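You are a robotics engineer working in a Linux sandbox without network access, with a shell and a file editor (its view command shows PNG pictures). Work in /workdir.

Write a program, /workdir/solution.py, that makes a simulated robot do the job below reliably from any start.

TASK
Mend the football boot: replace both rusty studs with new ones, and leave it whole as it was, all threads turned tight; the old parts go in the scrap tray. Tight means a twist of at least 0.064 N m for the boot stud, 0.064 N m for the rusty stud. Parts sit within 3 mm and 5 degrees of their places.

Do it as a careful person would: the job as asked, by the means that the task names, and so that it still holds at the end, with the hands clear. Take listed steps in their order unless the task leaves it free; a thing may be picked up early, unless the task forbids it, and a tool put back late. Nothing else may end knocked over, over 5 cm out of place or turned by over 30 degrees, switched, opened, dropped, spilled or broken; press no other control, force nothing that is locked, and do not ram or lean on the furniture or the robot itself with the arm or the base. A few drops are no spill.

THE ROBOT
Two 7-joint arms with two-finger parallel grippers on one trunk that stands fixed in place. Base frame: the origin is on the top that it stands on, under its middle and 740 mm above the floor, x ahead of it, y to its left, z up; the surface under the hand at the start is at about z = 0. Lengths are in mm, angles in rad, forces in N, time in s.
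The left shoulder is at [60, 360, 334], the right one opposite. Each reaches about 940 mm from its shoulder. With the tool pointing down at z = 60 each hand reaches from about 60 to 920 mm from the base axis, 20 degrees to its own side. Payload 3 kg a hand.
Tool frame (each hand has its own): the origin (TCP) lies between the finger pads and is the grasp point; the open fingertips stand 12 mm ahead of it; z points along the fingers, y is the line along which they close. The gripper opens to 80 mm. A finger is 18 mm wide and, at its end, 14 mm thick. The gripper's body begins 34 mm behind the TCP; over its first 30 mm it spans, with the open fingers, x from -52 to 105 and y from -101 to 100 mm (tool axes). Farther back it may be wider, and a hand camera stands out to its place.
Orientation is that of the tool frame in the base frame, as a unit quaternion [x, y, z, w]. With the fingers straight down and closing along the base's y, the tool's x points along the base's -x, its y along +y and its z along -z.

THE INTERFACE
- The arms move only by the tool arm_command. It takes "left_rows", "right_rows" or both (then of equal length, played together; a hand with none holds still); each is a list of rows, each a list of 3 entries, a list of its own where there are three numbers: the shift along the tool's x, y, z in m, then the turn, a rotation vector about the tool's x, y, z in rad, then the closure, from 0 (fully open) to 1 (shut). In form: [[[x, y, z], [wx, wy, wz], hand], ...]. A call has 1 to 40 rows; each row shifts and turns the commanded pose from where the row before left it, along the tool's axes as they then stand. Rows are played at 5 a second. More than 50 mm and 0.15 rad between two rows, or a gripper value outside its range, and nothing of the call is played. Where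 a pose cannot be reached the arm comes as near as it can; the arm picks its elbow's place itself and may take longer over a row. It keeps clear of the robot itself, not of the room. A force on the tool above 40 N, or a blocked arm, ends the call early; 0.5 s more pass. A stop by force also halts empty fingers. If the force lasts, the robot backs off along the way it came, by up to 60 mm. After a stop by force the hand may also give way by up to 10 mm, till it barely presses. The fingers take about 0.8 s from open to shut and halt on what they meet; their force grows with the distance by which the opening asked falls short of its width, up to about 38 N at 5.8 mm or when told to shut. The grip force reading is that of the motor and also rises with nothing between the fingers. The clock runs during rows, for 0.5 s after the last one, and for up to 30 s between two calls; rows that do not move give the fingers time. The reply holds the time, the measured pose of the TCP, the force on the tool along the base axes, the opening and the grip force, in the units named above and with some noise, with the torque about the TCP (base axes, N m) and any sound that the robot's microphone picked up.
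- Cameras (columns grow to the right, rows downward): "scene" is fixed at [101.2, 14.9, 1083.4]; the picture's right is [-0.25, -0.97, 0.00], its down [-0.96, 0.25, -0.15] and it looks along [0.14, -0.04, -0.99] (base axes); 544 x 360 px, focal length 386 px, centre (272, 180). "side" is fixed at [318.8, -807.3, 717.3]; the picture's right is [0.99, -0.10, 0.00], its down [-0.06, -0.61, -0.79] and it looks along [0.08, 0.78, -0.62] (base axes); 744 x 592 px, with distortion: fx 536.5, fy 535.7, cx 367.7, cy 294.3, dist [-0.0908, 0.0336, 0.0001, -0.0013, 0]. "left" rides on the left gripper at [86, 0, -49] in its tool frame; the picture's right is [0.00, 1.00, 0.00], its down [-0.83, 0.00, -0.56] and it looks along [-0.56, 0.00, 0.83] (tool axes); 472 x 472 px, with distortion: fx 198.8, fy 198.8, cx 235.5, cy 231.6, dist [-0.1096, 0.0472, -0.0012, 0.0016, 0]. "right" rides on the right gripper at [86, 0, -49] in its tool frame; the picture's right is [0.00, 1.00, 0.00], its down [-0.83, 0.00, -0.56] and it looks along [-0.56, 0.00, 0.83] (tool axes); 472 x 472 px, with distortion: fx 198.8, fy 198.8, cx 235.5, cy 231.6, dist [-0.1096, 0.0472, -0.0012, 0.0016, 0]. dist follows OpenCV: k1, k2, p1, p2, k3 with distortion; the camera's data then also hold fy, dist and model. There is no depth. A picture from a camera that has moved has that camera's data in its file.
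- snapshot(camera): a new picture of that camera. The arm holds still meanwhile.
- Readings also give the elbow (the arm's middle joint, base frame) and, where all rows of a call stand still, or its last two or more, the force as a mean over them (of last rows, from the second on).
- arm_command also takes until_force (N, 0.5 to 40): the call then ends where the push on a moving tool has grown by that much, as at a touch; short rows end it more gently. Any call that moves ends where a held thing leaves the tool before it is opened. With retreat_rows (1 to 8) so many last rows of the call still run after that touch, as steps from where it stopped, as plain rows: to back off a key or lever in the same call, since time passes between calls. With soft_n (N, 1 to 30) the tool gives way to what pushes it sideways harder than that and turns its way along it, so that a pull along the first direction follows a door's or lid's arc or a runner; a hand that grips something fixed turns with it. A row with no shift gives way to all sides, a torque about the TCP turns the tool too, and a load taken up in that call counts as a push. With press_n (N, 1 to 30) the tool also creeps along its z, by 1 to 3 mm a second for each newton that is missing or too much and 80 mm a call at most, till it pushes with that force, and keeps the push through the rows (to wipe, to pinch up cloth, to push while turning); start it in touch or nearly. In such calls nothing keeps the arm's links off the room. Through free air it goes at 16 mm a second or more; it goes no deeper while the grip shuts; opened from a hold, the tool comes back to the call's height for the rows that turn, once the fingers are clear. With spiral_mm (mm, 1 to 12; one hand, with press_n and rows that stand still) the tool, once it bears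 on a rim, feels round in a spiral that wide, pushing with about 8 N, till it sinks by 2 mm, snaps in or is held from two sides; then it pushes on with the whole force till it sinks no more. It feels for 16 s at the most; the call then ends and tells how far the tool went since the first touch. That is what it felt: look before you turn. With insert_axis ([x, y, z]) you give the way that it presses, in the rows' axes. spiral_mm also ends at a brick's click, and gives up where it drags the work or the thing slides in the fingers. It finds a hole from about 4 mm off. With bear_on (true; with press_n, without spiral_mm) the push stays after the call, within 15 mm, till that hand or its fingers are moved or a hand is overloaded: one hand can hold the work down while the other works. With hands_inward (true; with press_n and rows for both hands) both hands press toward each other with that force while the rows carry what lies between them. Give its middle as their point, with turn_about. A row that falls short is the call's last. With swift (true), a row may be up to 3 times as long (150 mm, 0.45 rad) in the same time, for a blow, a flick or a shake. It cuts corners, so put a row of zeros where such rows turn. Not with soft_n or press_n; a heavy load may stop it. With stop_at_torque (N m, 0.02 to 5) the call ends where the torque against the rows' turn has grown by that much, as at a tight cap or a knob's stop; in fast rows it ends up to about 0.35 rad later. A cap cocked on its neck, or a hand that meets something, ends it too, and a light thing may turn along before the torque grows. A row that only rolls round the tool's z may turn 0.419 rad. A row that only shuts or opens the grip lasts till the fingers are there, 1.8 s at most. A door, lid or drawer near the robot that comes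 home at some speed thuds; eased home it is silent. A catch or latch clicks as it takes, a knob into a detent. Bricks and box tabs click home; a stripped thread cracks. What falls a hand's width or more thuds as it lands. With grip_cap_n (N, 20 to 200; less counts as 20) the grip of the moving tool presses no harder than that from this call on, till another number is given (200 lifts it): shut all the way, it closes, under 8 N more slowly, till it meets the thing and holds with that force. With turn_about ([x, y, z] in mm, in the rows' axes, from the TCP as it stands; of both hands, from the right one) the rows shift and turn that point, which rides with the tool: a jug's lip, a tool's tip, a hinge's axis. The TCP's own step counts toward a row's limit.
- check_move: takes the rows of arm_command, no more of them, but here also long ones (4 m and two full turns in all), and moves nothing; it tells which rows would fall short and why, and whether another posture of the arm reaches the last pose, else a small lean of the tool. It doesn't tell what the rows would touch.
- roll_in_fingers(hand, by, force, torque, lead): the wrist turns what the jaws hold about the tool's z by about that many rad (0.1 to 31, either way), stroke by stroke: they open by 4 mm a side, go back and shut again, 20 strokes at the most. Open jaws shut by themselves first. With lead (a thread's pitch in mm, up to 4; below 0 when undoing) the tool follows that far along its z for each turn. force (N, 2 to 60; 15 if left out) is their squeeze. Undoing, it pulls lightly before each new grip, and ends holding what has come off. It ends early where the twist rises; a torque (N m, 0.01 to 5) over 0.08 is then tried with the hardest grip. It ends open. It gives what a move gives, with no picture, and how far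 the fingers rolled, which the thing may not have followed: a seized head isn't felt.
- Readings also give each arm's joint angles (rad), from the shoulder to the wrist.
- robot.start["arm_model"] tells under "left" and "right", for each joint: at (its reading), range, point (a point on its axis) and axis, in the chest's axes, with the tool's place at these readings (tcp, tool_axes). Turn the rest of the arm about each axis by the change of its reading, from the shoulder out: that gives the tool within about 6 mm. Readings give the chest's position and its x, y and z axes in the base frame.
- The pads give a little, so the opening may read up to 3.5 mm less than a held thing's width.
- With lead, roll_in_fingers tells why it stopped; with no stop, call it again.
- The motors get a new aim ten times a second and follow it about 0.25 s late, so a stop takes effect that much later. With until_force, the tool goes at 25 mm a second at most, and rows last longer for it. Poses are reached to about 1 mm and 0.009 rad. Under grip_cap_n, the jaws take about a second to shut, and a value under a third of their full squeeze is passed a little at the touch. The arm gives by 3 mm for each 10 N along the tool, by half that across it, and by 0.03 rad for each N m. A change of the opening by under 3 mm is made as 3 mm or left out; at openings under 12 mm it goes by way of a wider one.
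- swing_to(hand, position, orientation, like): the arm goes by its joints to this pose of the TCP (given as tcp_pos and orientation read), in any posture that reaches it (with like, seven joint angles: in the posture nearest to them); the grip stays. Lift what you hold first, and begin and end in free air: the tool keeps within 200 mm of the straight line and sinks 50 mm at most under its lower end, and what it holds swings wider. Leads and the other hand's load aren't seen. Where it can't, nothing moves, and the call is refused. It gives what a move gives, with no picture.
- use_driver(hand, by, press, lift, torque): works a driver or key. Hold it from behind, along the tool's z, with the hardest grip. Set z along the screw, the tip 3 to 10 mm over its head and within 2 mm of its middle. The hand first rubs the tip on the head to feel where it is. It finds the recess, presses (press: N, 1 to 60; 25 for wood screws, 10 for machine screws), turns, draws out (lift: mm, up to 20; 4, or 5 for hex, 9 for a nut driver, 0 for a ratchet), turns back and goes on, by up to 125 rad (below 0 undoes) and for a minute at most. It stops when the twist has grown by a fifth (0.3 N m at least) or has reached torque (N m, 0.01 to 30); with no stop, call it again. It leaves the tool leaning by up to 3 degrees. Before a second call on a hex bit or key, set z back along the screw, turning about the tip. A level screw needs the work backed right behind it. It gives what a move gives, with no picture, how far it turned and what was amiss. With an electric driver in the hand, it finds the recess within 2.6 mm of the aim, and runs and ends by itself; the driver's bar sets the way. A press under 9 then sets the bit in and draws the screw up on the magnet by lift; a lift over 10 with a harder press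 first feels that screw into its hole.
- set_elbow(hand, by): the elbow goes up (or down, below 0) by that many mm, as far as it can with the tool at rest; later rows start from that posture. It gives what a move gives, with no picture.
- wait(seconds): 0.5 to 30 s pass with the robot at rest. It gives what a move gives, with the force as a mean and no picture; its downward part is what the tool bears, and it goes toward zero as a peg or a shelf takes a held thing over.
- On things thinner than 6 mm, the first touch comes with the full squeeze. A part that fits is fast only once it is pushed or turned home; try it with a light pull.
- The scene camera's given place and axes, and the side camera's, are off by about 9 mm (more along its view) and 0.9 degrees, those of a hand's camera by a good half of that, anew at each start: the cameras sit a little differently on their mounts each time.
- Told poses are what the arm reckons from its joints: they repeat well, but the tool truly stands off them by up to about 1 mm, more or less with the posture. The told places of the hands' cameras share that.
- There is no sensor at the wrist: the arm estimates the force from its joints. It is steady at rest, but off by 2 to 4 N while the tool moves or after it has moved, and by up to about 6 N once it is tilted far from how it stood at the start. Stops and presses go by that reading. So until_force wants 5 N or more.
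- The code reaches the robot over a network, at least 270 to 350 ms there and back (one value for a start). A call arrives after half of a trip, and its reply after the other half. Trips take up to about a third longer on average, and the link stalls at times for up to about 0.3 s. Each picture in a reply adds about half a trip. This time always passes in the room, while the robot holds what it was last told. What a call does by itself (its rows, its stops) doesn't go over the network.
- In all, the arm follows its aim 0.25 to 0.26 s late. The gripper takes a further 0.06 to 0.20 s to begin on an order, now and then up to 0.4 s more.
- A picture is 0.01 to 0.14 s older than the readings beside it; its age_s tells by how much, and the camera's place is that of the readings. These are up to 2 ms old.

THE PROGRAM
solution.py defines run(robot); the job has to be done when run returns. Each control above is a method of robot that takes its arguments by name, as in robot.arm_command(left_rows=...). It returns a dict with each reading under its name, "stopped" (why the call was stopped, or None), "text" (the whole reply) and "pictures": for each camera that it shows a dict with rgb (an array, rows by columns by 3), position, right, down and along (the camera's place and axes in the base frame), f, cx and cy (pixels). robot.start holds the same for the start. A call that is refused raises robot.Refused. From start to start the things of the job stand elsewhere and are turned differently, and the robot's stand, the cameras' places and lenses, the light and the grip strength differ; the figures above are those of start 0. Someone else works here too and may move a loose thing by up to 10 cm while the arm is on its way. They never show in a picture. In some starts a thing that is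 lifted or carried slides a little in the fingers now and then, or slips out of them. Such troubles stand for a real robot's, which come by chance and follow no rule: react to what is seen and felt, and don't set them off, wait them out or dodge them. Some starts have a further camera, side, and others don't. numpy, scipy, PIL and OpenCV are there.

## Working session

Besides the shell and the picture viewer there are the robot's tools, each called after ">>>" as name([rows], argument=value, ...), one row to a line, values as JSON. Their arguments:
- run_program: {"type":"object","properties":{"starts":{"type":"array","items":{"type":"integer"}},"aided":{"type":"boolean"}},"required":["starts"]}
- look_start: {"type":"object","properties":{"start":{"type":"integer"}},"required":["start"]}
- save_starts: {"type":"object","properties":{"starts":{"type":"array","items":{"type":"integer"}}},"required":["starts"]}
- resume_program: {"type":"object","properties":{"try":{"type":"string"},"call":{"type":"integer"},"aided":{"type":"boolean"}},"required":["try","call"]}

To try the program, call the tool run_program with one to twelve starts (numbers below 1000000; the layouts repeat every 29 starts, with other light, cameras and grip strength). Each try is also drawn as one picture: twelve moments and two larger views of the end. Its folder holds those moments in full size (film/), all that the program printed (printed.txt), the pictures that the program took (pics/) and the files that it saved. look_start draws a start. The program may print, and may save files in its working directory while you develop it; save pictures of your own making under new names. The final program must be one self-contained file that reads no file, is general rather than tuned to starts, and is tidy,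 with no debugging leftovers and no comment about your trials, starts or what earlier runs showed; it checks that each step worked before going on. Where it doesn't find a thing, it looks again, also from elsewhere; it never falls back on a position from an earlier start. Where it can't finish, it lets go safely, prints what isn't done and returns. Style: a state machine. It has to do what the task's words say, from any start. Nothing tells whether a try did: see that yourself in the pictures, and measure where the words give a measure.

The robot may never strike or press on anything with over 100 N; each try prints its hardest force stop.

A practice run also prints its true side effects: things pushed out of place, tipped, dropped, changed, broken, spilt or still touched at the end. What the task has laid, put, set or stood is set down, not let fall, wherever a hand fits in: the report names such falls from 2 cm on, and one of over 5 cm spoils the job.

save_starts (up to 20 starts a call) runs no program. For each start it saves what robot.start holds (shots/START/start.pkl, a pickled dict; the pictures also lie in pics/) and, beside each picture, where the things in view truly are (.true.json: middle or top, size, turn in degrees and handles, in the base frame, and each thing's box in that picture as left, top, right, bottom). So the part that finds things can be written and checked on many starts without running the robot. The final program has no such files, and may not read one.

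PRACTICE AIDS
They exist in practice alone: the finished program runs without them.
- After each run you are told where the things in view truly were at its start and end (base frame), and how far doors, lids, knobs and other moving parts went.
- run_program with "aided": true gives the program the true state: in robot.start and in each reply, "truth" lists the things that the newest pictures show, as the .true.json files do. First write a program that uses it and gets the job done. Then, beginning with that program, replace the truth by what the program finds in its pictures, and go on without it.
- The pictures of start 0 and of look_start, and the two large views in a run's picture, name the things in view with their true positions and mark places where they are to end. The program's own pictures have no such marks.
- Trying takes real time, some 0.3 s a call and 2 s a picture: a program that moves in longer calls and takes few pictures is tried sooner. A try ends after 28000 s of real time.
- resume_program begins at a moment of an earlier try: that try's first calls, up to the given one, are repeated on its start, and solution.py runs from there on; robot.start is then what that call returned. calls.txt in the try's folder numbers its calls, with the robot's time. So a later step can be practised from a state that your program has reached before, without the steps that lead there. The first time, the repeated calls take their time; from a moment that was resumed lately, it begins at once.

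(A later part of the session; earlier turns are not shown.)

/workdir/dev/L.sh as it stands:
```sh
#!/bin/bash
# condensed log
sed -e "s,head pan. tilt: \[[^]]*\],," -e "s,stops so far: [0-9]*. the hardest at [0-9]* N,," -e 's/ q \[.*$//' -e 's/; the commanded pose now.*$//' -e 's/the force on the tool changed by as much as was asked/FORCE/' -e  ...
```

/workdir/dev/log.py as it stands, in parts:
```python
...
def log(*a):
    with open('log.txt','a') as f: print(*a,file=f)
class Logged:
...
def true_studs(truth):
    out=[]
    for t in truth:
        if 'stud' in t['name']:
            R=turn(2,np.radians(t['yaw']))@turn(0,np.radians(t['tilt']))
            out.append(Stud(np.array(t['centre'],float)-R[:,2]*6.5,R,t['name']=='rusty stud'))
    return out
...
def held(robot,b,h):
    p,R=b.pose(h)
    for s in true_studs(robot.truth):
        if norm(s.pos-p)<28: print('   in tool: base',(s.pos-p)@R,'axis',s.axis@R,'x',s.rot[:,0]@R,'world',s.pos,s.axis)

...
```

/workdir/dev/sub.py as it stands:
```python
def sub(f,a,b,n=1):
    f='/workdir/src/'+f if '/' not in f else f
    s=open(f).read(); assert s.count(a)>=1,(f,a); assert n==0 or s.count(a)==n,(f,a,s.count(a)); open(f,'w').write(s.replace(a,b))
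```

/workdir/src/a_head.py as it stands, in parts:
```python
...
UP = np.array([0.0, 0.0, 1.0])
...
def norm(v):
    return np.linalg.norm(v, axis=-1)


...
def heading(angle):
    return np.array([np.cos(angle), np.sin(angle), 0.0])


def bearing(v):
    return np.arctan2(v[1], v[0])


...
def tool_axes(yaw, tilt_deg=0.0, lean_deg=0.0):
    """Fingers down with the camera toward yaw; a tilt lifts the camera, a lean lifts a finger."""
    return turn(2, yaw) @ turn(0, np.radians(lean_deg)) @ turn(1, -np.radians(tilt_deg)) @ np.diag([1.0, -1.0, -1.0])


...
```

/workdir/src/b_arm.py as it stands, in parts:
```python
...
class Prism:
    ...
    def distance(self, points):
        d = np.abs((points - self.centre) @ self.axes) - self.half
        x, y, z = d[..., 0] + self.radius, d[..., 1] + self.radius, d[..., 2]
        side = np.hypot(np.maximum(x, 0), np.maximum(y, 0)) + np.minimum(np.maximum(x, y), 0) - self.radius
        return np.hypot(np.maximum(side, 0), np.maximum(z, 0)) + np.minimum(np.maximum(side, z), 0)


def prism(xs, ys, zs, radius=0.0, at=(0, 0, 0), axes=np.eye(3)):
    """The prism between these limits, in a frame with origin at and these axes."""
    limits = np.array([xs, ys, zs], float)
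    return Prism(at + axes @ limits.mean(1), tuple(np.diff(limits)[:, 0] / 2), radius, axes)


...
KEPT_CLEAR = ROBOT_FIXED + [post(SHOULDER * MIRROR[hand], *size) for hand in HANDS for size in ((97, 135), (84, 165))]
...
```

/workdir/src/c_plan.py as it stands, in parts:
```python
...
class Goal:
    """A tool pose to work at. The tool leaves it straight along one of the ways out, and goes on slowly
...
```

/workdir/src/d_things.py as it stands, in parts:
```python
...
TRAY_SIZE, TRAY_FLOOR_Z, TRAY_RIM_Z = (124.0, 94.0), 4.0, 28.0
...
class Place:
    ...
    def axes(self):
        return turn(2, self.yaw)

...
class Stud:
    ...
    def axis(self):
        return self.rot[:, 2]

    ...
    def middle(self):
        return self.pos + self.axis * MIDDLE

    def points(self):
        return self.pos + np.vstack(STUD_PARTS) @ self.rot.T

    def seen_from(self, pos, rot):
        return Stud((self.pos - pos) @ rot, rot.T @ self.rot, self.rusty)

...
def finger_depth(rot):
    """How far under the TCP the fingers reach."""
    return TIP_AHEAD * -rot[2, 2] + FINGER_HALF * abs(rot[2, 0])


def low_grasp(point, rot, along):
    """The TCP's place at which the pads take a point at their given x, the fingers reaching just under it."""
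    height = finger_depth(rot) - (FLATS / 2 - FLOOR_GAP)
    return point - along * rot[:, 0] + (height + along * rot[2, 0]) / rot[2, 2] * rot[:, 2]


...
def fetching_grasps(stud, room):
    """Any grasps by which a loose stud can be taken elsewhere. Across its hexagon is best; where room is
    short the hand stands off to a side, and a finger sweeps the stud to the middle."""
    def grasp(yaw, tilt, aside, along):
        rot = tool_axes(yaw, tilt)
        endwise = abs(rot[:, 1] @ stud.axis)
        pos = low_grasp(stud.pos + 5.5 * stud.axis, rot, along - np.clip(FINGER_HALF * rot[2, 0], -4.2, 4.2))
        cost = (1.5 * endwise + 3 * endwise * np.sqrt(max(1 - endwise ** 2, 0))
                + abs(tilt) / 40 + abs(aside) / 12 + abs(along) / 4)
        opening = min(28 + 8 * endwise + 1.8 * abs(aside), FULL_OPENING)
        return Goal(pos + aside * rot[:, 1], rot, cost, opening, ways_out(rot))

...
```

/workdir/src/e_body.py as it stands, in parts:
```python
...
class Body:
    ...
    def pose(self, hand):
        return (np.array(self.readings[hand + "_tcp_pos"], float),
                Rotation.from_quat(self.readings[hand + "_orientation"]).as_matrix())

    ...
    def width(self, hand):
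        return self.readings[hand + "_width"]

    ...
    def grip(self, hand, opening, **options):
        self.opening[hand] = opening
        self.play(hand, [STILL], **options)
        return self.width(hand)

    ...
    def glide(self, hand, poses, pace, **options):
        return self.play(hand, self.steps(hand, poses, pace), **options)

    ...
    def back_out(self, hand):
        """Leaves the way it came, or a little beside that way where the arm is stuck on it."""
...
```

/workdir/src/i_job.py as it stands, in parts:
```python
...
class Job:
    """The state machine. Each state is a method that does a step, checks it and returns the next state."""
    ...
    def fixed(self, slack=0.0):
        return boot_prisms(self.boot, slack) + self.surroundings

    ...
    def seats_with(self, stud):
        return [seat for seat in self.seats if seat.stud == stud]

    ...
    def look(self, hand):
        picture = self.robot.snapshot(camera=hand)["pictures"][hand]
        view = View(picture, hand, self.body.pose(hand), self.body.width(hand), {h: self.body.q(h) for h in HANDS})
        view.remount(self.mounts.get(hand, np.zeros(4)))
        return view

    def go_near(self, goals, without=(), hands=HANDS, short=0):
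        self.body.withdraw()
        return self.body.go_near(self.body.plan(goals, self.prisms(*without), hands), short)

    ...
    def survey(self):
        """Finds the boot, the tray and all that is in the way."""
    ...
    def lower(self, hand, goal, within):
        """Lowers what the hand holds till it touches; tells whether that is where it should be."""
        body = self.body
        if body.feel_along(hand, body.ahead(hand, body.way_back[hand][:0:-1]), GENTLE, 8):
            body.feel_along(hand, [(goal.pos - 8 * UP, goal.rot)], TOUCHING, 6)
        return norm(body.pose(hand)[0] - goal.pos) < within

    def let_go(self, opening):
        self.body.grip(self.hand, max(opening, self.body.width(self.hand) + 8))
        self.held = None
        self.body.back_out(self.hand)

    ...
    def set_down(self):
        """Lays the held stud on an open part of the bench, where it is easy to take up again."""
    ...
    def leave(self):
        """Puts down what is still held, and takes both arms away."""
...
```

```bash
cd /workdir; cat src/e_body.py; cat src/f_view.py src/g_find.py
```

```text
# ---------------------------------------------------------------- moving

BRISK, CAREFUL, GENTLE, TOUCHING = 12.0, 4.0, 2.0, 1.0     # mm in a row
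EMPTY = 9.0                                                # fingers that shut farther hold no stud


class Body:
    """The two arms: their latest readings, and the ways to move them."""

    def __init__(self, robot):
        self.robot, self.readings = robot, robot.start
        self.opening = {hand: self.width(hand) for hand in HANDS}
        self.way_back = {hand: [] for hand in HANDS}           # the poses of the last approach, from its goal on
        self.rolled = dict.fromkeys(HANDS, 0.0)                # how far the hand has rolled since then

    def order(self, control, **arguments):
        self.readings = getattr(self.robot, control)(**arguments)
        for hand in HANDS:
            if self.opening[hand] == 0 and self.width(hand) < EMPTY:
                self.opening[hand] = 20.0
                raise Trouble(f"the {hand} hand has lost its stud")
        return self.readings["stopped"]

    def pose(self, hand):
        return (np.array(self.readings[hand + "_tcp_pos"], float),
                Rotation.from_quat(self.readings[hand + "_orientation"]).as_matrix())

    def q(self, hand):
        return np.array(self.readings[hand + "_joint angles"], float)

    def width(self, hand):
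        return self.readings[hand + "_width"]

    def rows(self, hand, steps):
        closure = float(np.clip(1 - self.opening[hand] / FULL_OPENING, 0, 1))
        return [[(np.array(shift) / 1000).tolist(), np.array(twist, float).tolist(), closure] for shift, twist in steps]

    def play(self, hand, steps, **options):
        """Plays (shift, turn) steps with the present opening; tells why they were stopped, if they were."""
        for first in range(0, len(steps), 40):
            stopped = self.order("arm_command", **{hand + "_rows": self.rows(hand, steps[first:first + 40])}, **options)
            if stopped:
                return stopped
        return None

    def grip(self, hand, opening, **options):
        self.opening[hand] = opening
        self.play(hand, [STILL], **options)
        return self.width(hand)

    def roll(self, hand, **options):
        """Turns the stud between the fingers; tells why that stopped, if it did."""
        wrist = self.q(hand)[6]
        stopped = self.order("roll_in_fingers", hand=hand, force=15, **options)
        self.rolled[hand] += MIRROR[hand][1] * (self.q(hand)[6] - wrist)
        self.opening[hand] = max(self.width(hand), 1.0)
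        return stopped

    def steps(self, hand, poses, pace):
        """Steps through the poses on straight lines."""
        pos, rot = self.pose(hand)
        steps = []
        for to_pos, to_rot in poses:
            twist = Rotation.from_matrix(rot.T @ to_rot).as_rotvec()
            count = int(max(norm(to_pos - pos), 120 * norm(twist)) / pace) + 1
            for i in range(count):
                axes = rot @ Rotation.from_rotvec(twist * i / count).as_matrix()
                steps.append(((to_pos - pos) @ axes / count, twist / count))
            pos, rot = to_pos, to_rot
        return steps

    def glide(self, hand, poses, pace, **options):
        return self.play(hand, self.steps(hand, poses, pace), **options)

    def reaches(self, hand, poses):
        rows = self.rows(hand, self.steps(hand, poses, 40))
        return "fall short" not in self.robot.check_move(**{hand + "_rows": rows})["text"]

    def ahead(self, hand, poses):
        """Those poses of a path that the tool has not passed yet; the last one at least."""
        here = self.pose(hand)[0]
        nearest = int(np.argmin([norm(pos - here) for pos, _ in poses]))
        if nearest + 1 < len(poses):
            last, following = poses[nearest][0], poses[nearest + 1][0]
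            nearest += int(norm(following - here) < norm(following - last) + 2)
        return poses[nearest:]

    def feel_along(self, hand, poses, pace=CAREFUL, force=10, within=2.5):
        """Goes through the poses unless something is in the way; tells whether it got to the end.
        A stop counts as a touch once it comes again at the same place."""
        end, last_stop = poses[-1][0], None
        for _ in range(6):
            stopped = self.glide(hand, poses, pace, until_force=force)
            here = self.pose(hand)[0]
            if norm(here - end) < (0.8 if stopped else 1.6) or last_stop is not None and norm(here - last_stop) < 2:
                break
            last_stop, poses = here, self.ahead(hand, poses)
        return norm(self.pose(hand)[0] - end) < within

    def move_to(self, hand, pos, pace=GENTLE, force=8):
        return self.feel_along(hand, [(pos, self.pose(hand)[1])], pace, force)

    def swing(self, room, q, opening):
        """Takes the arm to a posture through free air; tells whether it got there. A refused swing is halved,
        and where the arm takes another posture than the one asked for, the rest of the way is planned anew."""
        hand, vias = room.hand, []
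        if np.abs(q - self.q(hand)).max() < 0.02:
            return True
        for _ in range(24):
            vias = vias or route(room, self.q(hand), q, opening, carrying=self.opening[hand] == 0)
            if not vias:
                break
            pos, rot = tool_pose(hand, vias[0])
            try:
                if self.order("swing_to", hand=hand, position=pos.tolist(), like=vias[0].tolist(),
                              orientation=Rotation.from_matrix(rot).as_quat().tolist()):
                    break
            except self.robot.Refused:
                if np.abs(vias[0] - self.q(hand)).max() < 0.3:
                    break
                vias.insert(0, (vias[0] + self.q(hand)) / 2)
                continue
            if len(vias) == 1:
                return norm(link_balls(hand, q) - link_balls(hand, self.q(hand)))[OUTER].max() < 80
            vias = vias[1:] if np.abs(vias[0] - self.q(hand)).max() < 0.3 else []
        return False

    def rise(self, hand):
        """Draws the hand straight up from a seat and takes back its roll; tells whether it came free."""
        if not self.move_to(hand, np.append(self.pose(hand)[0][:2], self.way_back[hand][2][0][2]), GENTLE, 12):
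            return False
        count = int(abs(self.rolled[hand]) / 0.15) + 1
        self.play(hand, [((0, 0, 0), (0, 0, -self.rolled[hand] / count))] * count)
        self.rolled[hand] = 0.0
        return True

    def back_out(self, hand):
        """Leaves the way it came, or a little beside that way where the arm is stuck on it."""
        path = self.way_back[hand]
        if self.rolled[hand] and not self.rise(hand):
            raise Trouble(f"the {hand} hand does not come off the seat")
        asides = [0 * UP] + [size * heading(angle) for size in (3, 6) for angle in YAWS[::4]]
        while path and norm(self.pose(hand)[0] - path[-1][0]) > STEP - 3:
            if not asides:
                self.grip(hand, max(self.opening[hand], 26.0))
                raise Trouble(f"the {hand} hand is caught on something")
            aside, (here, axes) = asides.pop(0), self.pose(hand)
            rest = [(pos + aside, rot) for pos, rot in self.ahead(hand, path)]
            if not aside.any():
                self.feel_along(hand, rest, force=15)
            elif self.reaches(hand, [(here + aside, axes)] + rest):
                self.feel_along(hand, [(here + aside, axes)] + rest, force=15)
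        self.way_back[hand] = []

    def amend(self, hand, shift):
        """Moves the last steps of the present approach, and gives them."""
        path = self.way_back[hand]
        path[:3] = [(pos + shift, rot) for pos, rot in path[:3]]
        return path[2::-1]

    def plan(self, goals, prisms, hands=HANDS):
        hands = hands if isinstance(hands, dict) else dict.fromkeys(hands, 0.0)
        return ways_to(goals, prisms, hands, {hand: self.q(hand) for hand in HANDS})

    def withdraw(self):
        for hand in HANDS:
            self.back_out(hand)

    def park(self, hand, prisms, q):
        self.swing(Room(hand, prisms, self.q(other_hand(hand))), q, self.width(hand))

    def go_near(self, approaches, short=0):
        """Follows the first of the approaches that works, but for its last few steps."""
        self.withdraw()
        for approach in approaches:
            hand, prisms, opening = approach.room.hand, approach.room.prisms, approach.goal.opening
            self.park(other_hand(hand), prisms, approach.room.other_q)
            if self.opening[hand] > 0 and abs(self.opening[hand] - opening) > 1:
                self.grip(hand, opening)
            if not self.swing(Room(hand, prisms, self.q(other_hand(hand))), approach.q, opening):
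                continue
            if len(approach.path) > 1 and not self.reaches(hand, approach.path[1:]):
                continue
            path = approach.path[:max(len(approach.path) - short, 1)]
            self.way_back[hand] = approach.path[::-1]
            if len(path) == 1 or self.feel_along(hand, path[1:], within=6):
                return hand, approach.goal
            self.back_out(hand)
        raise NoWay("there is no way to get there")


# ---------------------------------------------------------------- pictures

def blurred(image, sigma):
    return cv2.GaussianBlur(image.astype(np.float32), (0, 0), sigma)


def best_of(score, start, spans, rounds=4, count=600):
    """Climbs to a peak of the score, which takes many rows of parameters at once."""
    random = np.random.default_rng(0)
    best, spans = np.array(start, float), np.array(spans, float)
    for _ in range(rounds):
        guesses = np.vstack([best, best + random.uniform(-1, 1, (count, len(best))) * spans])
        scores = score(guesses)
        best, spans = guesses[scores.argmax()], spans / 2
    return best, scores.max()


def bench_colour(colour):
    """The commonest strong yellow: the measure against which all colours are taken."""
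    yellow = colour[(np.abs(colour[..., 0] - 0.2) < 0.25) & (colour[..., 1] < -0.4) & (colour[..., 2] > 4.1)]
    middle = np.array([0.2, -0.8, 4.9], np.float32)
    for tolerance in (0.6, 0.2):
        alike = yellow[norm(yellow[:, :2] - middle[:2]) < tolerance]
        if len(alike) > 300:
            middle = np.median(alike, 0)
    return middle


# Colours as they differ from the bench's: lowest and highest redness, blueness and lightness.
COLOURS = {"bench": ((-0.2, 0.16), (-0.6, 0.17), (-1.5, 2)),
           "pale": ((-0.4, 0.03), (0.3, 2), (-0.7, 2)),
           "steel": ((-0.5, 0.06), (0.3, 2), (-1.0, 2)),
           "dark": ((-0.6, 0.2), (0.25, 2), (-4, -0.8)),
           "brown": ((0.1, 0.62), (-0.3, 0.4), (-1.5, 0.25)),
           "red": ((0.45, 3), (0.25, 2), (-2, 1)),
           "wood": ((-0.02, 0.22), (0.15, 0.45), (-0.25, 0.6))}


class View:
    """A hand camera's picture, with the pose and the opening of the hand and both arms' joint angles."""

    def __init__(self, picture, hand, pose, width, q):
        self.picture, self.hand, self.pose, self.width, self.q = picture, hand, pose, width, q
        self.remount(np.zeros(4))
        rgb = picture["rgb"].astype(np.float32)
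        logs = np.log(blurred(rgb, 0.7) + 6)
        colour = np.dstack([logs[..., 0] - logs[..., 1], logs[..., 2] - logs[..., 1],
                            blurred(np.log(rgb.mean(2) + 12), 0.6)])
        self.colour = colour - bench_colour(colour)
        self.light = self.colour[..., 2].copy()

    def likeness(self, colour):
        """For each pixel, from 0 to 1, how well it has one of the COLOURS."""
        low, high = np.array(COLOURS[colour], np.float32).T
        return np.clip(0.5 + np.minimum(self.colour - low, high - self.colour) / [0.12, 0.16, 0.3], 0, 1).min(-1)

    def unhidden(self):
        """1 for the pixels that the hand itself does not cover, else 0."""
        pos, rot = self.pose
        finger = np.vstack([grid((-11, 11), (-2, 15), (14,)), grid((-15, 15), (2, 33), (-40,))])
        finger[:, 1] += self.width / 2
        mask = np.ones(self.light.shape, np.float32)
        for part in (finger, finger * [1, -1, 1]):
            cv2.fillConvexPoly(mask, cv2.convexHull(self.project(pos + part @ rot.T).astype(np.int32)), 0)
        mask[int(self.project(pos + rot @ [30, 0, -33])[1]):] = 0
        return mask

    def remount(self, mount):
        """Takes the camera to sit off its told place by a shift along its own axes and a roll."""
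        axes = np.column_stack([self.picture[name] for name in ("right", "down", "along")])
        self.pos, self.axes = self.picture["position"] + axes @ mount[:3], axes @ turn(2, mount[3])

    def pixels(self, seen):
        """Columns and rows of points given in the camera's axes; they lie outside the picture if not in view."""
        k1, k2, p1, p2, k3 = self.picture.get("dist", np.zeros(5))
        depth = np.maximum(seen[..., 2], 1e-3)
        x, y = np.clip(seen[..., 0] / depth, -2, 2), np.clip(seen[..., 1] / depth, -2, 2)
        r2 = x * x + y * y
        gain = 1 + r2 * (k1 + r2 * (k2 + r2 * k3))
        x, y = x * gain + 2 * p1 * x * y + p2 * (r2 + 2 * x * x), y * gain + 2 * p2 * x * y + p1 * (r2 + 2 * y * y)
        f = self.picture["f"]
        return np.stack([x * f + self.picture["cx"], y * self.picture.get("fy", f) + self.picture["cy"]], -1)

    def project(self, points):
        return self.pixels((points - self.pos) @ self.axes)

    @staticmethod
    def sample(image, pixels):
        flat = pixels.reshape(-1, 2).astype(np.float32)
        rows = np.resize(flat, (len(flat) // 1024 + 1, 1024, 2))
        values = cv2.remap(image, rows, None, cv2.INTER_LINEAR, borderMode=cv2.BORDER_CONSTANT, borderValue=0)
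        return values.reshape(-1, *image.shape[2:])[:len(flat)].reshape(pixels.shape[:-1] + image.shape[2:])


def pad_edges(width, reach):
    """Pairs of points just on and just off the black finger pads, in the tool frame."""
    near, far, front, back, thick = 8.1, -9.9, 10.8, -4.1, 9.2
    edges = ([(near, y, front, 0.5, 0, 0.8) for y in np.linspace(2.5, 7.5, 7)]
             + [(far, y, back, -0.5, 0, -0.8) for y in np.linspace(2.5, 7, 7)]
             + [(near, thick, z, 0, 1, 0) for z in np.linspace(-2, 8, 7)]
             + [(x, thick - 0.9, back, 0, 1, 0) for x in (-7, -4, -1, 2)])
    edges = np.array(edges, float) + [0, width / 2, 0, 0, 0, 0]
    edges = np.vstack([edges, edges * [1, -1, 1, 1, -1, 1]])
    return np.array([edges[:, :3] - reach * edges[:, 3:], edges[:, :3] + reach * edges[:, 3:]])


def find_mount(views):
    """How a hand's camera really sits, told by where its pictures show the finger pads."""
    def contrast(mounts, reach):
        total = 0
        for view in views:
            view.remount(np.zeros(4))
            pos, rot = view.pose
            seen = (pos + pad_edges(view.width, reach).reshape(-1, 3) @ rot.T - view.pos) @ view.axes
            seen = (seen - mounts[:, None, :3]) @ turn(2, mounts[:, 3])
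            on, off = np.split(view.sample(view.light, view.pixels(seen)), 2, 1)
            total = total + np.sqrt(np.clip(off - on, 0, 1.5) + 0.05).mean(1) - 0.3 * (on.mean(1) + 1)
        return total / len(views)

    shifts = grid(np.arange(-14, 15), np.arange(-14, 15), np.arange(-20, 21, 2), (0,))
    mount = shifts[contrast(shifts, 1.5).argmax()]
    return best_of(lambda mounts: contrast(mounts, 0.6), mount, (1.2, 1.2, 2.5, 0.025), rounds=5)


# ---------------------------------------------------------------- finding the large things

MAP_CORNER, MAP_SIZE, MAP_CELL = np.array([-330.0, -960.0]), (380, 640), 3.0


def map_points(z):
    cells = np.moveaxis(np.indices(MAP_SIZE), 0, -1) * MAP_CELL + MAP_CORNER
    return np.dstack([cells, np.full(MAP_SIZE, float(z))])


def top_map(views, colour, z):
    """How much the pictures show a colour at height z, from -1 to 1; 0 where none of them looks."""
    total, weight = 0.0, 0.02
    for view in views:
        points = map_points(z)
        pixels = view.project(points)
        trust = view.sample(view.unhidden(), pixels) * np.clip(300 / norm(points - view.pos), 0, 1) ** 3
        total, weight = total + trust * (2 * view.sample(view.likeness(colour), pixels) - 1), weight + trust
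    return (total / weight).astype(np.float32)


def locate(views, signs, yaws):
    """The place that agrees best with the signs of a thing, and how well, from -1 to 1.
    A sign is (colour, height, weight, points that have this colour, or lack it if the weight is below 0)."""
    sharp = {(colour, z): None for colour, z, _, _ in signs}
    sharp = {key: top_map(views, *key) for key in sharp}
    soft = {key: blurred(image, 1.5) for key, image in sharp.items()}

    def agreement(places, maps):
        cells, spin = (places[:, :2] - MAP_CORNER) / MAP_CELL @ [1j, 1], np.exp(-1j * places[:, 2])
        total = 0
        for colour, z, weight, points in signs:
            at = (cells[:, None] + spin[:, None] * (points @ [1j, 1] / MAP_CELL)).astype(np.complex64)
            total = total + weight * View.sample(maps[colour, z], at[..., None].view(np.float32)).mean(1)
        return total / sum(abs(sign[2]) for sign in signs)

    spots = grid(np.arange(-100, 700, 12), np.arange(-700, 700, 12))
    tries = [np.column_stack([spots, np.full(len(spots), yaw)]) for yaw in yaws]
    tries = [(places, agreement(places, soft)) for places in tries]
    tries = sorted(((places[scores.argmax()], scores.max()) for places, scores in tries), key=lambda pair: -pair[1])
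    best, score = max((best_of(lambda places: agreement(places, sharp), start, (12, 12, 0.15), 5, 300)
                       for start, _ in tries[:3]), key=lambda pair: pair[1])
    return Place(np.array([best[0], best[1], 0.0]), best[2]), score


def rectangle(length, width, step=12.0):
    """Points along the outline of a rectangle."""
    xs, ys = (np.linspace(-side / 2, side / 2, int(side / step) + 2) for side in (length, width))
    return np.vstack([grid(xs, ys[[0, -1]]), grid(xs[[0, -1]], ys[1:-1])])


def sole_outline(grown):
    xs, halves = np.array([(-136, 0), (-130, 17), (-120, 30), (-100, 41), (-80, 46.5), (-50, 48.5), (-20, 45.5),
                           (10, 42), (55, 38.3), (80, 38), (100, 36), (120, 27), (133, 14), (138, 0)]).T
    points = np.vstack([np.column_stack([xs, halves]), np.column_stack([xs, -halves])[-2:0:-1]])
    along = unit(np.roll(points, -1, 0) - np.roll(points, 1, 0))
    return points + grown * along[:, ::-1] * [-1, 1]


def find_boot(views):
    across = np.arange(-30, 31, 12)
    signs = [("pale", SOLE_Z, 1.0, sole_outline(-4)), ("pale", SOLE_Z, -1.0, sole_outline(4)),
             ("brown", SOLE_Z + 2, 0.7, grid((32, 46), across)), ("pale", SOLE_Z, 0.4, grid((23, 55), across))]
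    return locate(views, signs, np.radians(np.arange(0, 360, 7.5)))


def find_tray(views):
    length, width = TRAY_SIZE
    signs = [("red", TRAY_RIM_Z, 1.0, rectangle(length - 8, width - 8)),
             ("red", TRAY_RIM_Z, -0.6, rectangle(length + 14, width + 14))]
    return locate(views, signs, np.radians(np.arange(0, 180, 10)))


def find_block(views):
    signs = [("wood", BLOCK_Z, 1.0, rectangle(BLOCK_SIZE - 10, BLOCK_SIZE - 10)),
             ("bench", BLOCK_Z, 0.6, rectangle(BLOCK_SIZE + 20, BLOCK_SIZE + 20))]
    return locate(views, signs, np.radians(np.arange(0, 90, 15)))


def find_leaflet(views):
    half = LEAFLET_WIDTH / 2
    across = np.linspace(12 - half, half - 12, 16)
    signs = [("bench", 0, 1.0, grid((-9,), across)), ("pale", 0, 1.0, grid((9,), across))]
    for z in (30, 90):
        back = (z * LEAFLET_DEPTH / LEAFLET_Z,)
        signs += [("pale", z, 0.4, grid(back, (8 - half, half - 8))),
                  ("bench", z, 0.4, grid(back, (-8 - half, half + 8)))]
    return locate(views, signs, np.radians(np.arange(0, 360, 4)))


def find_bench(views):
    """The back, front, right and left edges of the bench, as far as it is seen."""
    bare = np.max([top_map([view], "bench", 0) for view in views], 0) > 0.2
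    pieces, _ = ndimage.label(ndimage.binary_opening(bare, iterations=3))
    seen = map_points(0)[pieces == np.bincount(pieces[pieces > 0]).argmax()]
    return seen[:, 0].min(), seen[:, 0].max(), seen[:, 1].min(), seen[:, 1].max()
```

```bash
cd /workdir; rm -rf src_bak9; cp -r src src_bak9; cat > tmp/e.py <<'EOF'
exec(open('/workdir/dev/sub.py').read())
sub('d_things.py', '''        endwise = abs(rot[:, 1] @ stud.axis)
        pos = low_grasp(''', '''        endwise = abs(rot[:, 1] @ stud.axis)
        along *= 1 + 2 * endwise ** 8
        pos = low_grasp(''')
sub('d_things.py', '''    """Any grasps by which a loose stud can be taken elsewhere. Across its hexagon is best; where room is
    short the hand stands off to a side, and a finger sweeps the stud to the middle."""''',
'''    """Any grasps by which a loose stud can be taken elsewhere. Across its hexagon is best; where room is
    short the hand stands off to a side, and a finger sweeps the stud to the middle. By its ends it can be
    taken near the edge of the pads."""''')
EOF
python3 tmp/e.py; OMP_NUM_THREADS=1 timeout 570 python3 tmp/g1.py src
```

```text
054_start119 [ 186. -232.    8.] 3 c11.2 l fetch o79 end0.53 off [-1. 26. -6.] 20s
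054_start122 [247.  81.  20.] 6 c9.7 r fetch o37 end0.87 off [ -1.   0. -10.] 11s
054_start150 [125. -35.   8.] 18 c7.8 r fetch o35 end0.89 off [-2.  1. -6.] 17s
054_start150 [ 138. -112.    8.] 16 c6.1 l fetch o36 end0.98 off [-4.  1. -7.] 19s
054_start129 [141. -76.   8.] 8 c6.3 l fetch o35 end0.25 off [ 4.  2. -7.] 42s
054_start95 [ 119. -114.    8.] 3 c4.0 l fetch o29 end0.07 off [ 2. -0. -6.] 5s
054_start102 [177. -94.   8.] 3 c3.0 l fetch o28 end0.00 off [-2.  0. -7.] 3s
tray case [183. 215.   8.] 6 c6.5 r fetch o35 end0.84 off [ 0.  1. -5.] 8s
by tray 0 54 0 [271. 339.   8.] 0 14s
by tray 0 56 0 [269. 339.   8.] 8 c10.3 r fetch o40 end1.00 off [-8. -1. -5.] 18s
by tray 0 59 90 [266. 340.   8.] 6 c9.0 r fetch o63 end0.00 off [ -1. -20.  -6.] 12s
by tray 0 59 -90 [266. 340.   8.] 6 c7.9 r fetch o32 end0.00 off [-0. -2. -8.] 14s
by tray 69 0 90 [331. 403.   8.] 6 c9.6 l fetch o42 end1.00 off [ -2.   2. -15.] 10s
by tray 0 35 0 [290. 338.  12.] 6 c9.7 l fetch o37 end1.00 off [ 5.  0. -6.] 8s
by tray 48 33 45 [296. 385.  12.] 0 11s
```

```bash
cd /workdir; OMP_NUM_THREADS=1 timeout 570 python3 tmp/g1.py src_bak9
```

```text
054_start119 [ 186. -232.    8.] 3 c11.4 l fetch o79 end0.54 off [ 1. 26. -6.] 20s
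054_start122 [247.  81.  20.] 6 c11.4 r fetch o37 end0.84 off [ 3. -1. -9.] 14s
054_start150 [125. -35.   8.] 26 c7.9 l fetch o38 end0.88 off [-1.  3. -6.] 24s
054_start150 [ 138. -112.    8.] 14 c5.9 l fetch o36 end0.93 off [-2.  0. -7.] 15s
054_start129 [141. -76.   8.] 6 c6.6 l fetch o34 end0.21 off [ 4.  2. -7.] 55s
054_start95 [ 119. -114.    8.] 6 c4.0 l fetch o29 end0.04 off [ 1. -0. -6.] 11s
054_start102 [177. -94.   8.] 3 c3.0 l fetch o28 end0.00 off [-2.  0. -7.] 3s
tray case [183. 215.   8.] 6 c6.5 r fetch o35 end0.84 off [ 0.  1. -5.] 9s
```

```bash
cd /workdir; cat dev/stage2.py; cat dev/drun.py; cat dev/log.py; cat dev/b.sh dev/S.sh
```

```text
# ======== staging: studs laid on the sole, then the job's own recovery
import traceback
def run(robot):
    robot=Logged(robot); job=Job(robot); body=job.body; state=job.survey
    rnd=np.random.default_rng(int(abs(robot.start['right_tcp_pos'][0])*10)+7)
    def lay():
        hand=job.hand
        for _ in range(12):
            x,y=rnd.uniform(-115,120),rnd.uniform(-30,30)
            spot=job.boot.point(x,y,SOLE_Z+3)
            if min(norm((spot-s.pos)[:2]) for s in job.seats)<21: continue
            goals=[]
            for yaw,tilt in product(YAWS,(-12,0,15,30)):
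                rot=tool_axes(yaw,tilt); lowest=max(-(job.held.points()@rot[2]).min(),finger_depth(rot))
                goals.append(Goal(spot+(lowest+rnd.uniform(0,5))*UP,rot,rnd.uniform(0,2),24.0))
            try: _,goal=job.go_near(goals,hands=[hand],short=0)
            except NoWay: continue
            job.let_go(24); return True
    left={True:2,False:3}; troubles=0; trace=[]
    for n in range(120):
        if state is None or troubles>10: break
        name=state.__name__
        try:
            if name in('discard','insert','set_down') and left[job.held.rusty]:
                left[job.held.rusty]-=1
                if lay(): job.clearings=0; state=job.recover; trace.append('LAID'); continue
            log('##',name,'call',robot.n)
            if name not in('choose','recover'): trace.append(name[:5])
            state=state()
            if name=='look_over_sole':
                T=[s for s in true_studs(robot.truth) if s.middle[2]>130 and all(norm((s.middle-t.pos)[:2])>5 for t in job.seats)]
                log('  stray',job.stray,'true',[(s.middle,s.axis) for s in T])
                if job.stray is None: trace.append('(none%s)'%('!' if T else ''))
            if name=='clear_sole': trace.append('w%.0f'%body.width(job.hand))
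        except (Trouble,robot.Refused) as e:
            log('TROUBLE',e); trace.append('<%d %s>'%(robot.n,e)); state=job.recover; troubles+=1
        except Exception:
            traceback.print_exc(); break
    print(' '.join(trace))
    job.leave(); print(job.undone())

# ======== dev run
import traceback
def tstuds(robot): return true_studs(robot.truth or [])
def near_true(robot,p):
    S=tstuds(robot)
    return min(S,key=lambda s:norm(s.middle-p)) if S else None
def run(robot):
    robot=Logged(robot); job=Job(robot); state=job.survey; n=0
    g=globals(); fl=g['fit_loose']
    def fit2(view,middle,floor):
        s,m=fl(view,middle,floor); t=near_true(robot,s.middle)
        log('  fit %.2f'%m,s.middle.round(),'ax',s.axis.round(1),'rusty' if s.rusty else '','' if t is None else 'err %s tool %s ang %.0f'%((s.middle-t.middle).round(1),((s.middle-t.middle)@view.pose[1]).round(1),np.degrees(np.arccos(min(1,abs(s.axis@t.axis))))))
        return s,m
    g['fit_loose']=fit2
    gn=job.body.go_near
    def gn2(A,short=0):
        h,goal=gn(A,short); a=[a for a in A if a.goal is goal and a.room.hand==h][0]
        log('  near',h[0],'#%d/%d c%.1f'%([x is a for x in A].index(True),len(A),a.cost),goal.pos.round(),'y%.0f t%.0f o%.0f n%d'%(np.degrees(bearing(goal.rot[:,0])),np.degrees(np.arcsin(goal.rot[2,0])),goal.opening,len(a.path)))
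        return h,goal
    job.body.go_near=gn2
    lo=job.lower
    def lo2(h,goal,w):
        if robot.truth is not None:
            job.look(h); t=near_true(robot,job.body.pose(h)[0]); t=(t or job.held).seen_from(*job.body.pose(h))
            log('  before lowering: held mid',job.held.middle.round(1),job.held.axis.round(2),'true',t.middle.round(1),t.axis.round(2),'w',job.body.width(h))
        return lo(h,goal,w)
    job.lower=lo2
    bo=job.body.back_out
    def bo2(h):
        had=len(job.body.way_back[h])>1; bo(h)
        if had and job.held is not None and h==job.hand and robot.truth:
            job.look(h); t=near_true(robot,job.body.pose(h)[0]); t=(t or job.held).seen_from(*job.body.pose(h))
            log('  held mid',job.held.middle.round(1),job.held.axis.round(2),'true',t.middle.round(1),t.axis.round(2),'w',job.body.width(h))
    job.body.back_out=bo2
    troubles=0
    if RESUME: state=load_job(job,base64.b64decode(RESUME))
    while state and n<STATES and troubles<12:
        if state.__name__!='choose': open('j%03d.pkl'%robot.n,'wb').write(dump_job(job,state.__name__))
        n+=1; log('##',state.__name__,'call',robot.n,'t%.0f'%job.body.readings['time'])
        try:
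            was=state.__name__; state=state()
            if was in('survey',): log('  seats',[(s.stud,s.pos.round(1).tolist()) for s in job.seats if s.stud!='good'],'spots',[s.round().tolist() for s in job.spots[False][:4]],job.mounts)
            if was in('unscrew','tighten'): log('  seat',job.seat.stud,job.seat.pos.round(1),'turned %.1f'%job.seat.turned,'boot',job.boot.pos.round(1),round(np.degrees(job.boot.yaw),1))
            if was in('check','search'): log('  scrap',[p.round() for p in job.scrap],'spots',{k:[s.round().tolist() for s in v[:5]] for k,v in job.spots.items()})
        except (Trouble,robot.Refused) as e:
            log('TROUBLE',e); print('TROUBLE',was,robot.n,e); state=job.recover; troubles+=1
        except Exception:
            traceback.print_exc(); return
    if n==STATES<90: return
    try: job.leave()
    except Trouble as e: print('leave',e)
    print('undone',job.undone(),'states',n)

# ======== dev logging
import pickle, time
np.set_printoptions(precision=2, suppress=True, linewidth=200)
def log(*a):
    with open('log.txt','a') as f: print(*a,file=f)
class Logged:
    def __init__(s, robot):
        s.r=robot; s.start=robot.start; s.Refused=robot.Refused; s.n=0; s.last=robot.start; s.truth=robot.start.get('truth'); s.quiet=True
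    def __getattr__(s, name):
        def f(**k):
            s.n+=1
            try: r=getattr(s.r,name)(**k)
            except s.Refused as e:
                log(f'[{s.n}] {name} REFUSED',str(e)[:200]); raise
            if name=='snapshot':
                s.truth=r.get('truth')
                pickle.dump({**{a:b for a,b in s.last.items() if a!='arm_model'},**r},open(f's{s.n:03d}.pkl','wb'))
                log(f'[{s.n}] snap',k['camera']); return r
            if name=='check_move':
                if 'every row' not in r['text']: log(f'[{s.n}] check',r['text'][:200])
                return r
            s.last=r
            h=k.get('hand') or ('left' if 'left_rows' in k else 'right')
            extra=[l for l in r['text'].split('\n') if l.strip() and not l.startswith(('left_','chest','right_','left j','right j','time'))]
            opt={a:b for a,b in k.items() if a not in('hand','left_rows','right_rows','position','orientation','like')}
            n=len(k.get(h+'_rows',[])) or ''
            dq='dq %.2f'%np.abs(np.array(k['like'])-r[h+'_joint angles']).max() if 'like' in k else ''
            log(f'[{s.n}] t{r["time"]:.0f} {name[:5]} {h[0]} {n} {opt or ""} ->',r[h+'_tcp_pos'],'w',r[h+'_width'],'F',r[h+'_force'],dq,*extra,*(['q',np.array(r[h+'_joint angles'])] if dq else []))
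            return r
        return f
def true_studs(truth):
    out=[]
    for t in truth:
        if 'stud' in t['name']:
            R=turn(2,np.radians(t['yaw']))@turn(0,np.radians(t['tilt']))
            out.append(Stud(np.array(t['centre'],float)-R[:,2]*6.5,R,t['name']=='rusty stud'))
    return out
def show(robot,near,rad=40):
    print('   truth',[(t['name'][:5],t['centre'],t['yaw'],t['tilt'],t['foot_top_z']) for t in robot.truth if 'stud' in t['name'] and norm(np.array(t['centre'])-near)<rad])
def held(robot,b,h):
    p,R=b.pose(h)
    for s in true_studs(robot.truth):
        if norm(s.pos-p)<28: print('   in tool: base',(s.pos-p)@R,'axis',s.axis@R,'x',s.rot[:,0]@R,'world',s.pos,s.axis)

import io,base64
class _P(pickle.Pickler):
    def persistent_id(s,o): return o.__name__ if isinstance(o,type) and o.__name__ in ('Place','Stud','Seat','Prism') else None
class _U(pickle.Unpickler):
    def persistent_load(s,n): return globals()[n]
def dump_job(job,state):
    f=io.BytesIO(); _P(f).dump(({k:v for k,v in job.__dict__.items() if k not in('robot','body') and not callable(v)},{k:getattr(job.body,k) for k in('opening','way_back','rolled')},state)); return f.getvalue()
def load_job(job,data):
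    a,b,state=_U(io.BytesIO(data)).load(); job.__dict__.update(a); job.body.__dict__.update(b); return getattr(job,state)
RESUME=None; STATES=90
#!/bin/bash
# usage: b.sh files...   (concatenates into solution.py)
cd /workdir; cat "$@" > solution.py; python3 -c "import ast;ast.parse(open('solution.py').read())"; wc -l solution.py
#!/bin/bash
# S.sh dir from to [width]: log lines between two call numbers
/workdir/dev/L.sh $1/log.txt 400 | awk -v a=$2 -v b=$3 '/^\[[0-9]+\]/{n=substr($1,2)+0} n>=a&&n<=b' | sed -e "s/'insert_axis': \[[^]]*\]//; s/the [a-z]* tool went since the first touch://; s/stopped in row/stop/; s/arm_c //; s/'force': 15, //" | cut -c1-${4:-170}
```

```bash
cd /workdir; cat > dev/stage3.py <<'EOF'

# ======== staging: a new stud pushed against the tray's wall, then the job's own pick
import traceback
def run(robot):
    robot=Logged(robot); job=Job(robot); body=job.body
    rnd=np.random.default_rng(int(abs(robot.start['right_tcp_pos'][0])*10)+7)
    job.survey()
    s=job.seats_with('rusty')
    for x in s: job.surroundings.append(x.prism()); x.stud='good'
    s[0].stud='missing'; job.written_off=2
    def lay(inside):
        hand=job.hand; tray=job.tray
        for k in rnd.permutation(4):
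            n=tray.axes@heading(k*np.pi/2); half=TRAY_SIZE[k%2]/2
            t=np.cross(UP,n); off=rnd.uniform(-12,12)
            wall=tray.pos+n*(half-4 if inside else half)+t*off
            if inside: n=-n; wall=wall+4*UP
            spot=wall+n*30
            if min(p.distance(spot+10*UP) for p in job.fixed()+KEPT_CLEAR)<60: continue
            goals=[]
            for yaw,tilt in product(np.radians(np.arange(0,360,4)),(-12,0,15)):
                rot=tool_axes(yaw,tilt); lowest=max(-(job.held.points()@rot[2]).min(),finger_depth(rot))
                if abs((rot@job.held.axis)@n)<0.06: goals.append(Goal(spot+(lowest+1.3)*UP,rot,5*abs(rot[2]@job.held.axis),26.0))
            try: _,goal=job.go_near(goals,hands=[hand],short=2)
            except NoWay: continue
            job.lower(hand,goal,22); job.let_go(26)
            job.look(hand); st=min(true_studs(robot.truth),key=lambda s:norm(s.middle-spot))
            goals=[Goal(st.middle*[1,1,0]+n*(20 if inside else 28)+(wall[2]+15)*UP,tool_axes(bearing(n)+a),opening=1.0) for a in (np.pi/2,-np.pi/2)]
            goals=[Goal(g.pos+n*8,g.rot,opening=1.0) for g in goals]
            try: h,goal=job.go_near(goals)
            except NoWay: return st
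            d=(goal.pos-wall)@n-(16+14.5+0.5)
            body.glide(h,[(goal.pos-n*d,goal.rot),(goal.pos,goal.rot)],1.5); body.back_out(h); body.grip(h,30)
            job.look(h); st=min(true_studs(robot.truth),key=lambda s:norm(s.middle-spot))
            print('laid','in' if inside else 'out','off wall %.1f'%((st.middle-wall)@n),'axis.n %.2f'%(st.axis@n),'call',robot.n)
            return st
    state=job.pick; left=[True,False,False]; trace=[]; troubles=0
    for n in range(40):
        if state is None or troubles>5: break
        name=state.__name__
        try:
            if name in('insert','set_down'):
                if not left:
                    job.set_down(); break
                print(' '.join(trace)); trace=[]
                st=lay(left.pop())
                if st is None: print('not laid'); state=job.set_down; left=[]; continue
                job.loose=[]; job.spots[False]=[st.middle]; state=job.pick; continue
            log('##',name,'call',robot.n)
            trace.append(name[:5]); state=state()
            if name=='pick' and job.held is not None:
                job.look(job.hand); t=min(true_studs(robot.truth),key=lambda s:norm(s.middle-body.pose(job.hand)[0])).seen_from(*body.pose(job.hand))
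                trace.append('w%.0f mid %s true %s ax %s'%(body.width(job.hand),job.held.middle.round(),t.middle.round(),t.axis.round(1)))
        except (Trouble,robot.Refused) as e:
            log('TROUBLE',e); trace.append('<%d %s>'%(robot.n,e)); state=job.recover; troubles+=1
        except Exception:
            traceback.print_exc(); break
    print(' '.join(trace))
    job.leave()
EOF
dev/b.sh src/[a-y]_*.py dev/log.py dev/stage3.py
```

```text
1983 solution.py
```

>>> run_program(starts=[102,104,107], aided=true)

```text
start 102: the program ran to its end; ended at 94 s after 48 calls; force stops 0; side effects: none; picture: runs/055_start102/film.png
truly, at the start (base frame, mm): boot stud middle [266.0, 208.0, 150.0], turned -90.0 degrees; boot stud middle [370.0, -264.0, 8.0], turned 34.0 degrees; boot stud middle [276.0, 82.0, 150.0], turned -90.0 degrees; boot stud middle [215.0, 82.0, 150.0], turned -90.0 degrees; boot stud middle [177.0, -94.0, 8.0], turned -152.0 degrees; boot stud middle [216.0, 26.0, 150.0], turned -90.0 degrees; rusty stud middle [226.0, 208.0, 150.0], turned -90.0 degrees; rusty stud middle [276.0, 26.0, 150.0], turned -90.0 degrees; scrap top [327.0, 338.0, 4.0], turned -95.0 degrees; leaflet middle [554.0, 46.0, 133.0], turned -81.0 degrees; scrap tray middle [327.0, 338.0, 14.0], turned -95.0 degrees
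truly, at the end (base frame, mm): boot stud middle [266.0, 208.0, 150.0], turned -90.0 degrees; boot stud middle [318.0, -318.0, 8.0], turned 45.0 degrees; boot stud middle [276.0, 82.0, 150.0], turned -90.0 degrees; boot stud middle [215.0, 82.0, 150.0], turned -90.0 degrees; boot stud middle [177.0, -94.0, 8.0], turned -152.0 degrees; boot stud middle [216.0, 26.0, 150.0], turned -90.0 degrees; rusty stud middle [226.0, 208.0, 150.0], turned -90.0 degrees; rusty stud middle [276.0, 26.0, 150.0], turned -90.0 degrees; scrap top [327.0, 338.0, 4.0], turned -95.0 degrees
pick w17 mid [-2.  0.  7.] true [-2. -0.  6.] ax [ 1.  -0.  -0.2]
not laid

start 104: the program ran to its end; ended at 105 s after 49 calls; force stops 0; side effects: none; picture: runs/055_start104/film.png
truly, at the start (base frame, mm): boot stud middle [266.0, 158.0, 150.0], turned -90.0 degrees; boot stud middle [334.0, 38.0, 8.0], turned 40.0 degrees; boot stud middle [276.0, 32.0, 150.0], turned -90.0 degrees; boot stud middle [215.0, 32.0, 150.0], turned -90.0 degrees; boot stud middle [275.0, -124.0, 8.0], turned -179.0 degrees; boot stud middle [216.0, -24.0, 150.0], turned -90.0 degrees; rusty stud middle [226.0, 158.0, 150.0], turned -90.0 degrees; rusty stud middle [276.0, -24.0, 150.0], turned -90.0 degrees; scrap top [361.0, 249.0, 4.0], turned -103.0 degrees; leaflet middle [669.0, 86.0, 133.0], turned -90.0 degrees; scrap tray middle [361.0, 249.0, 14.0], turned -103.0 degrees
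truly, at the end (base frame, mm): boot stud middle [266.0, 158.0, 150.0], turned -90.0 degrees; boot stud middle [334.0, 38.0, 8.0], turned 40.0 degrees; boot stud middle [276.0, 32.0, 150.0], turned -90.0 degrees; boot stud middle [215.0, 32.0, 150.0], turned -90.0 degrees; boot stud middle [482.0, -317.0, 8.0], turned -45.0 degrees; boot stud middle [216.0, -24.0, 150.0], turned -90.0 degrees; rusty stud middle [226.0, 158.0, 150.0], turned -90.0 degrees; rusty stud middle [276.0, -24.0, 150.0], turned -90.0 degrees; scrap top [361.0, 249.0, 4.0], turned -103.0 degrees
pick w17 mid [4. 0. 7.] true [3. 0. 8.] ax [-0.9 -0.   0.3]
not laid

start 107: the program ran to its end; ended at 289 s after 107 calls; force stops 0; side effects: none; picture: runs/055_start107/film.png
truly, at the start (base frame, mm): boot stud middle [266.0, 8.0, 150.0], turned -90.0 degrees; boot stud middle [385.0, -452.0, 8.0], turned 10.0 degrees; boot stud middle [276.0, -118.0, 150.0], turned -90.0 degrees; boot stud middle [215.0, -118.0, 150.0], turned -90.0 degrees; boot stud middle [371.0, -108.0, 8.0], turned -177.0 degrees; boot stud middle [216.0, -174.0, 150.0], turned -90.0 degrees; rusty stud middle [226.0, 8.0, 150.0], turned -90.0 degrees; rusty stud middle [276.0, -174.0, 150.0], turned -90.0 degrees; scrap top [162.0, 103.0, 4.0], turned 133.0 degrees; leaflet middle [556.0, -85.0, 133.0], turned -100.0 degrees
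truly, at the end (base frame, mm): boot stud middle [266.0, 8.0, 150.0], turned -90.0 degrees; boot stud middle [385.0, -452.0, 8.0], turned 10.0 degrees; boot stud middle [276.0, -118.0, 150.0], turned -90.0 degrees; boot stud middle [215.0, -118.0, 150.0], turned -90.0 degrees; boot stud middle [437.0, 360.0, 8.0], turned 75.0 degrees; boot stud middle [216.0, -174.0, 150.0], turned -90.0 degrees; rusty stud middle [226.0, 8.0, 150.0], turned -90.0 degrees; rusty stud middle [276.0, -174.0, 150.0], turned -90.0 degrees; scrap top [162.0, 103.0, 4.0], turned 133.0 degrees
pick w21 mid [1. 0. 6.] true [-3.  0.  7.] ax [ 0.7 -0.7 -0.1]
laid out off wall 82.6 axis.n 0.45 call 59
pick choos pick w17 mid [-2.  0.  9.] true [-0. -0.  9.] ax [ 1.   0.  -0.2]
not laid
```

```bash
cd /workdir; sed -i 's/spot=wall+n\*30/spot=wall+n*36/; s/KEPT_CLEAR)<60/KEPT_CLEAR)<70/' dev/stage3.py; sed -i 's/+n\*(20 if inside else 28)+/+n*(20 if inside else 24)+/' dev/stage3.py; python3 - <<'EOF'
s=open('/workdir/dev/stage3.py').read()
s=s.replace("goals=[Goal(g.pos+n*8,g.rot,opening=1.0) for g in goals]","goals=[Goal(g.pos+n*(7 if inside else 8),g.rot,opening=1.0) for g in goals]")
s=s.replace("if inside: n=-n;","if inside and k%2: continue\n            if inside: n=-n;")
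open('/workdir/dev/stage3.py','w').write(s)
EOF
dev/b.sh src/[a-y]_*.py dev/log.py dev/stage3.py
```

```text
1984 solution.py
```

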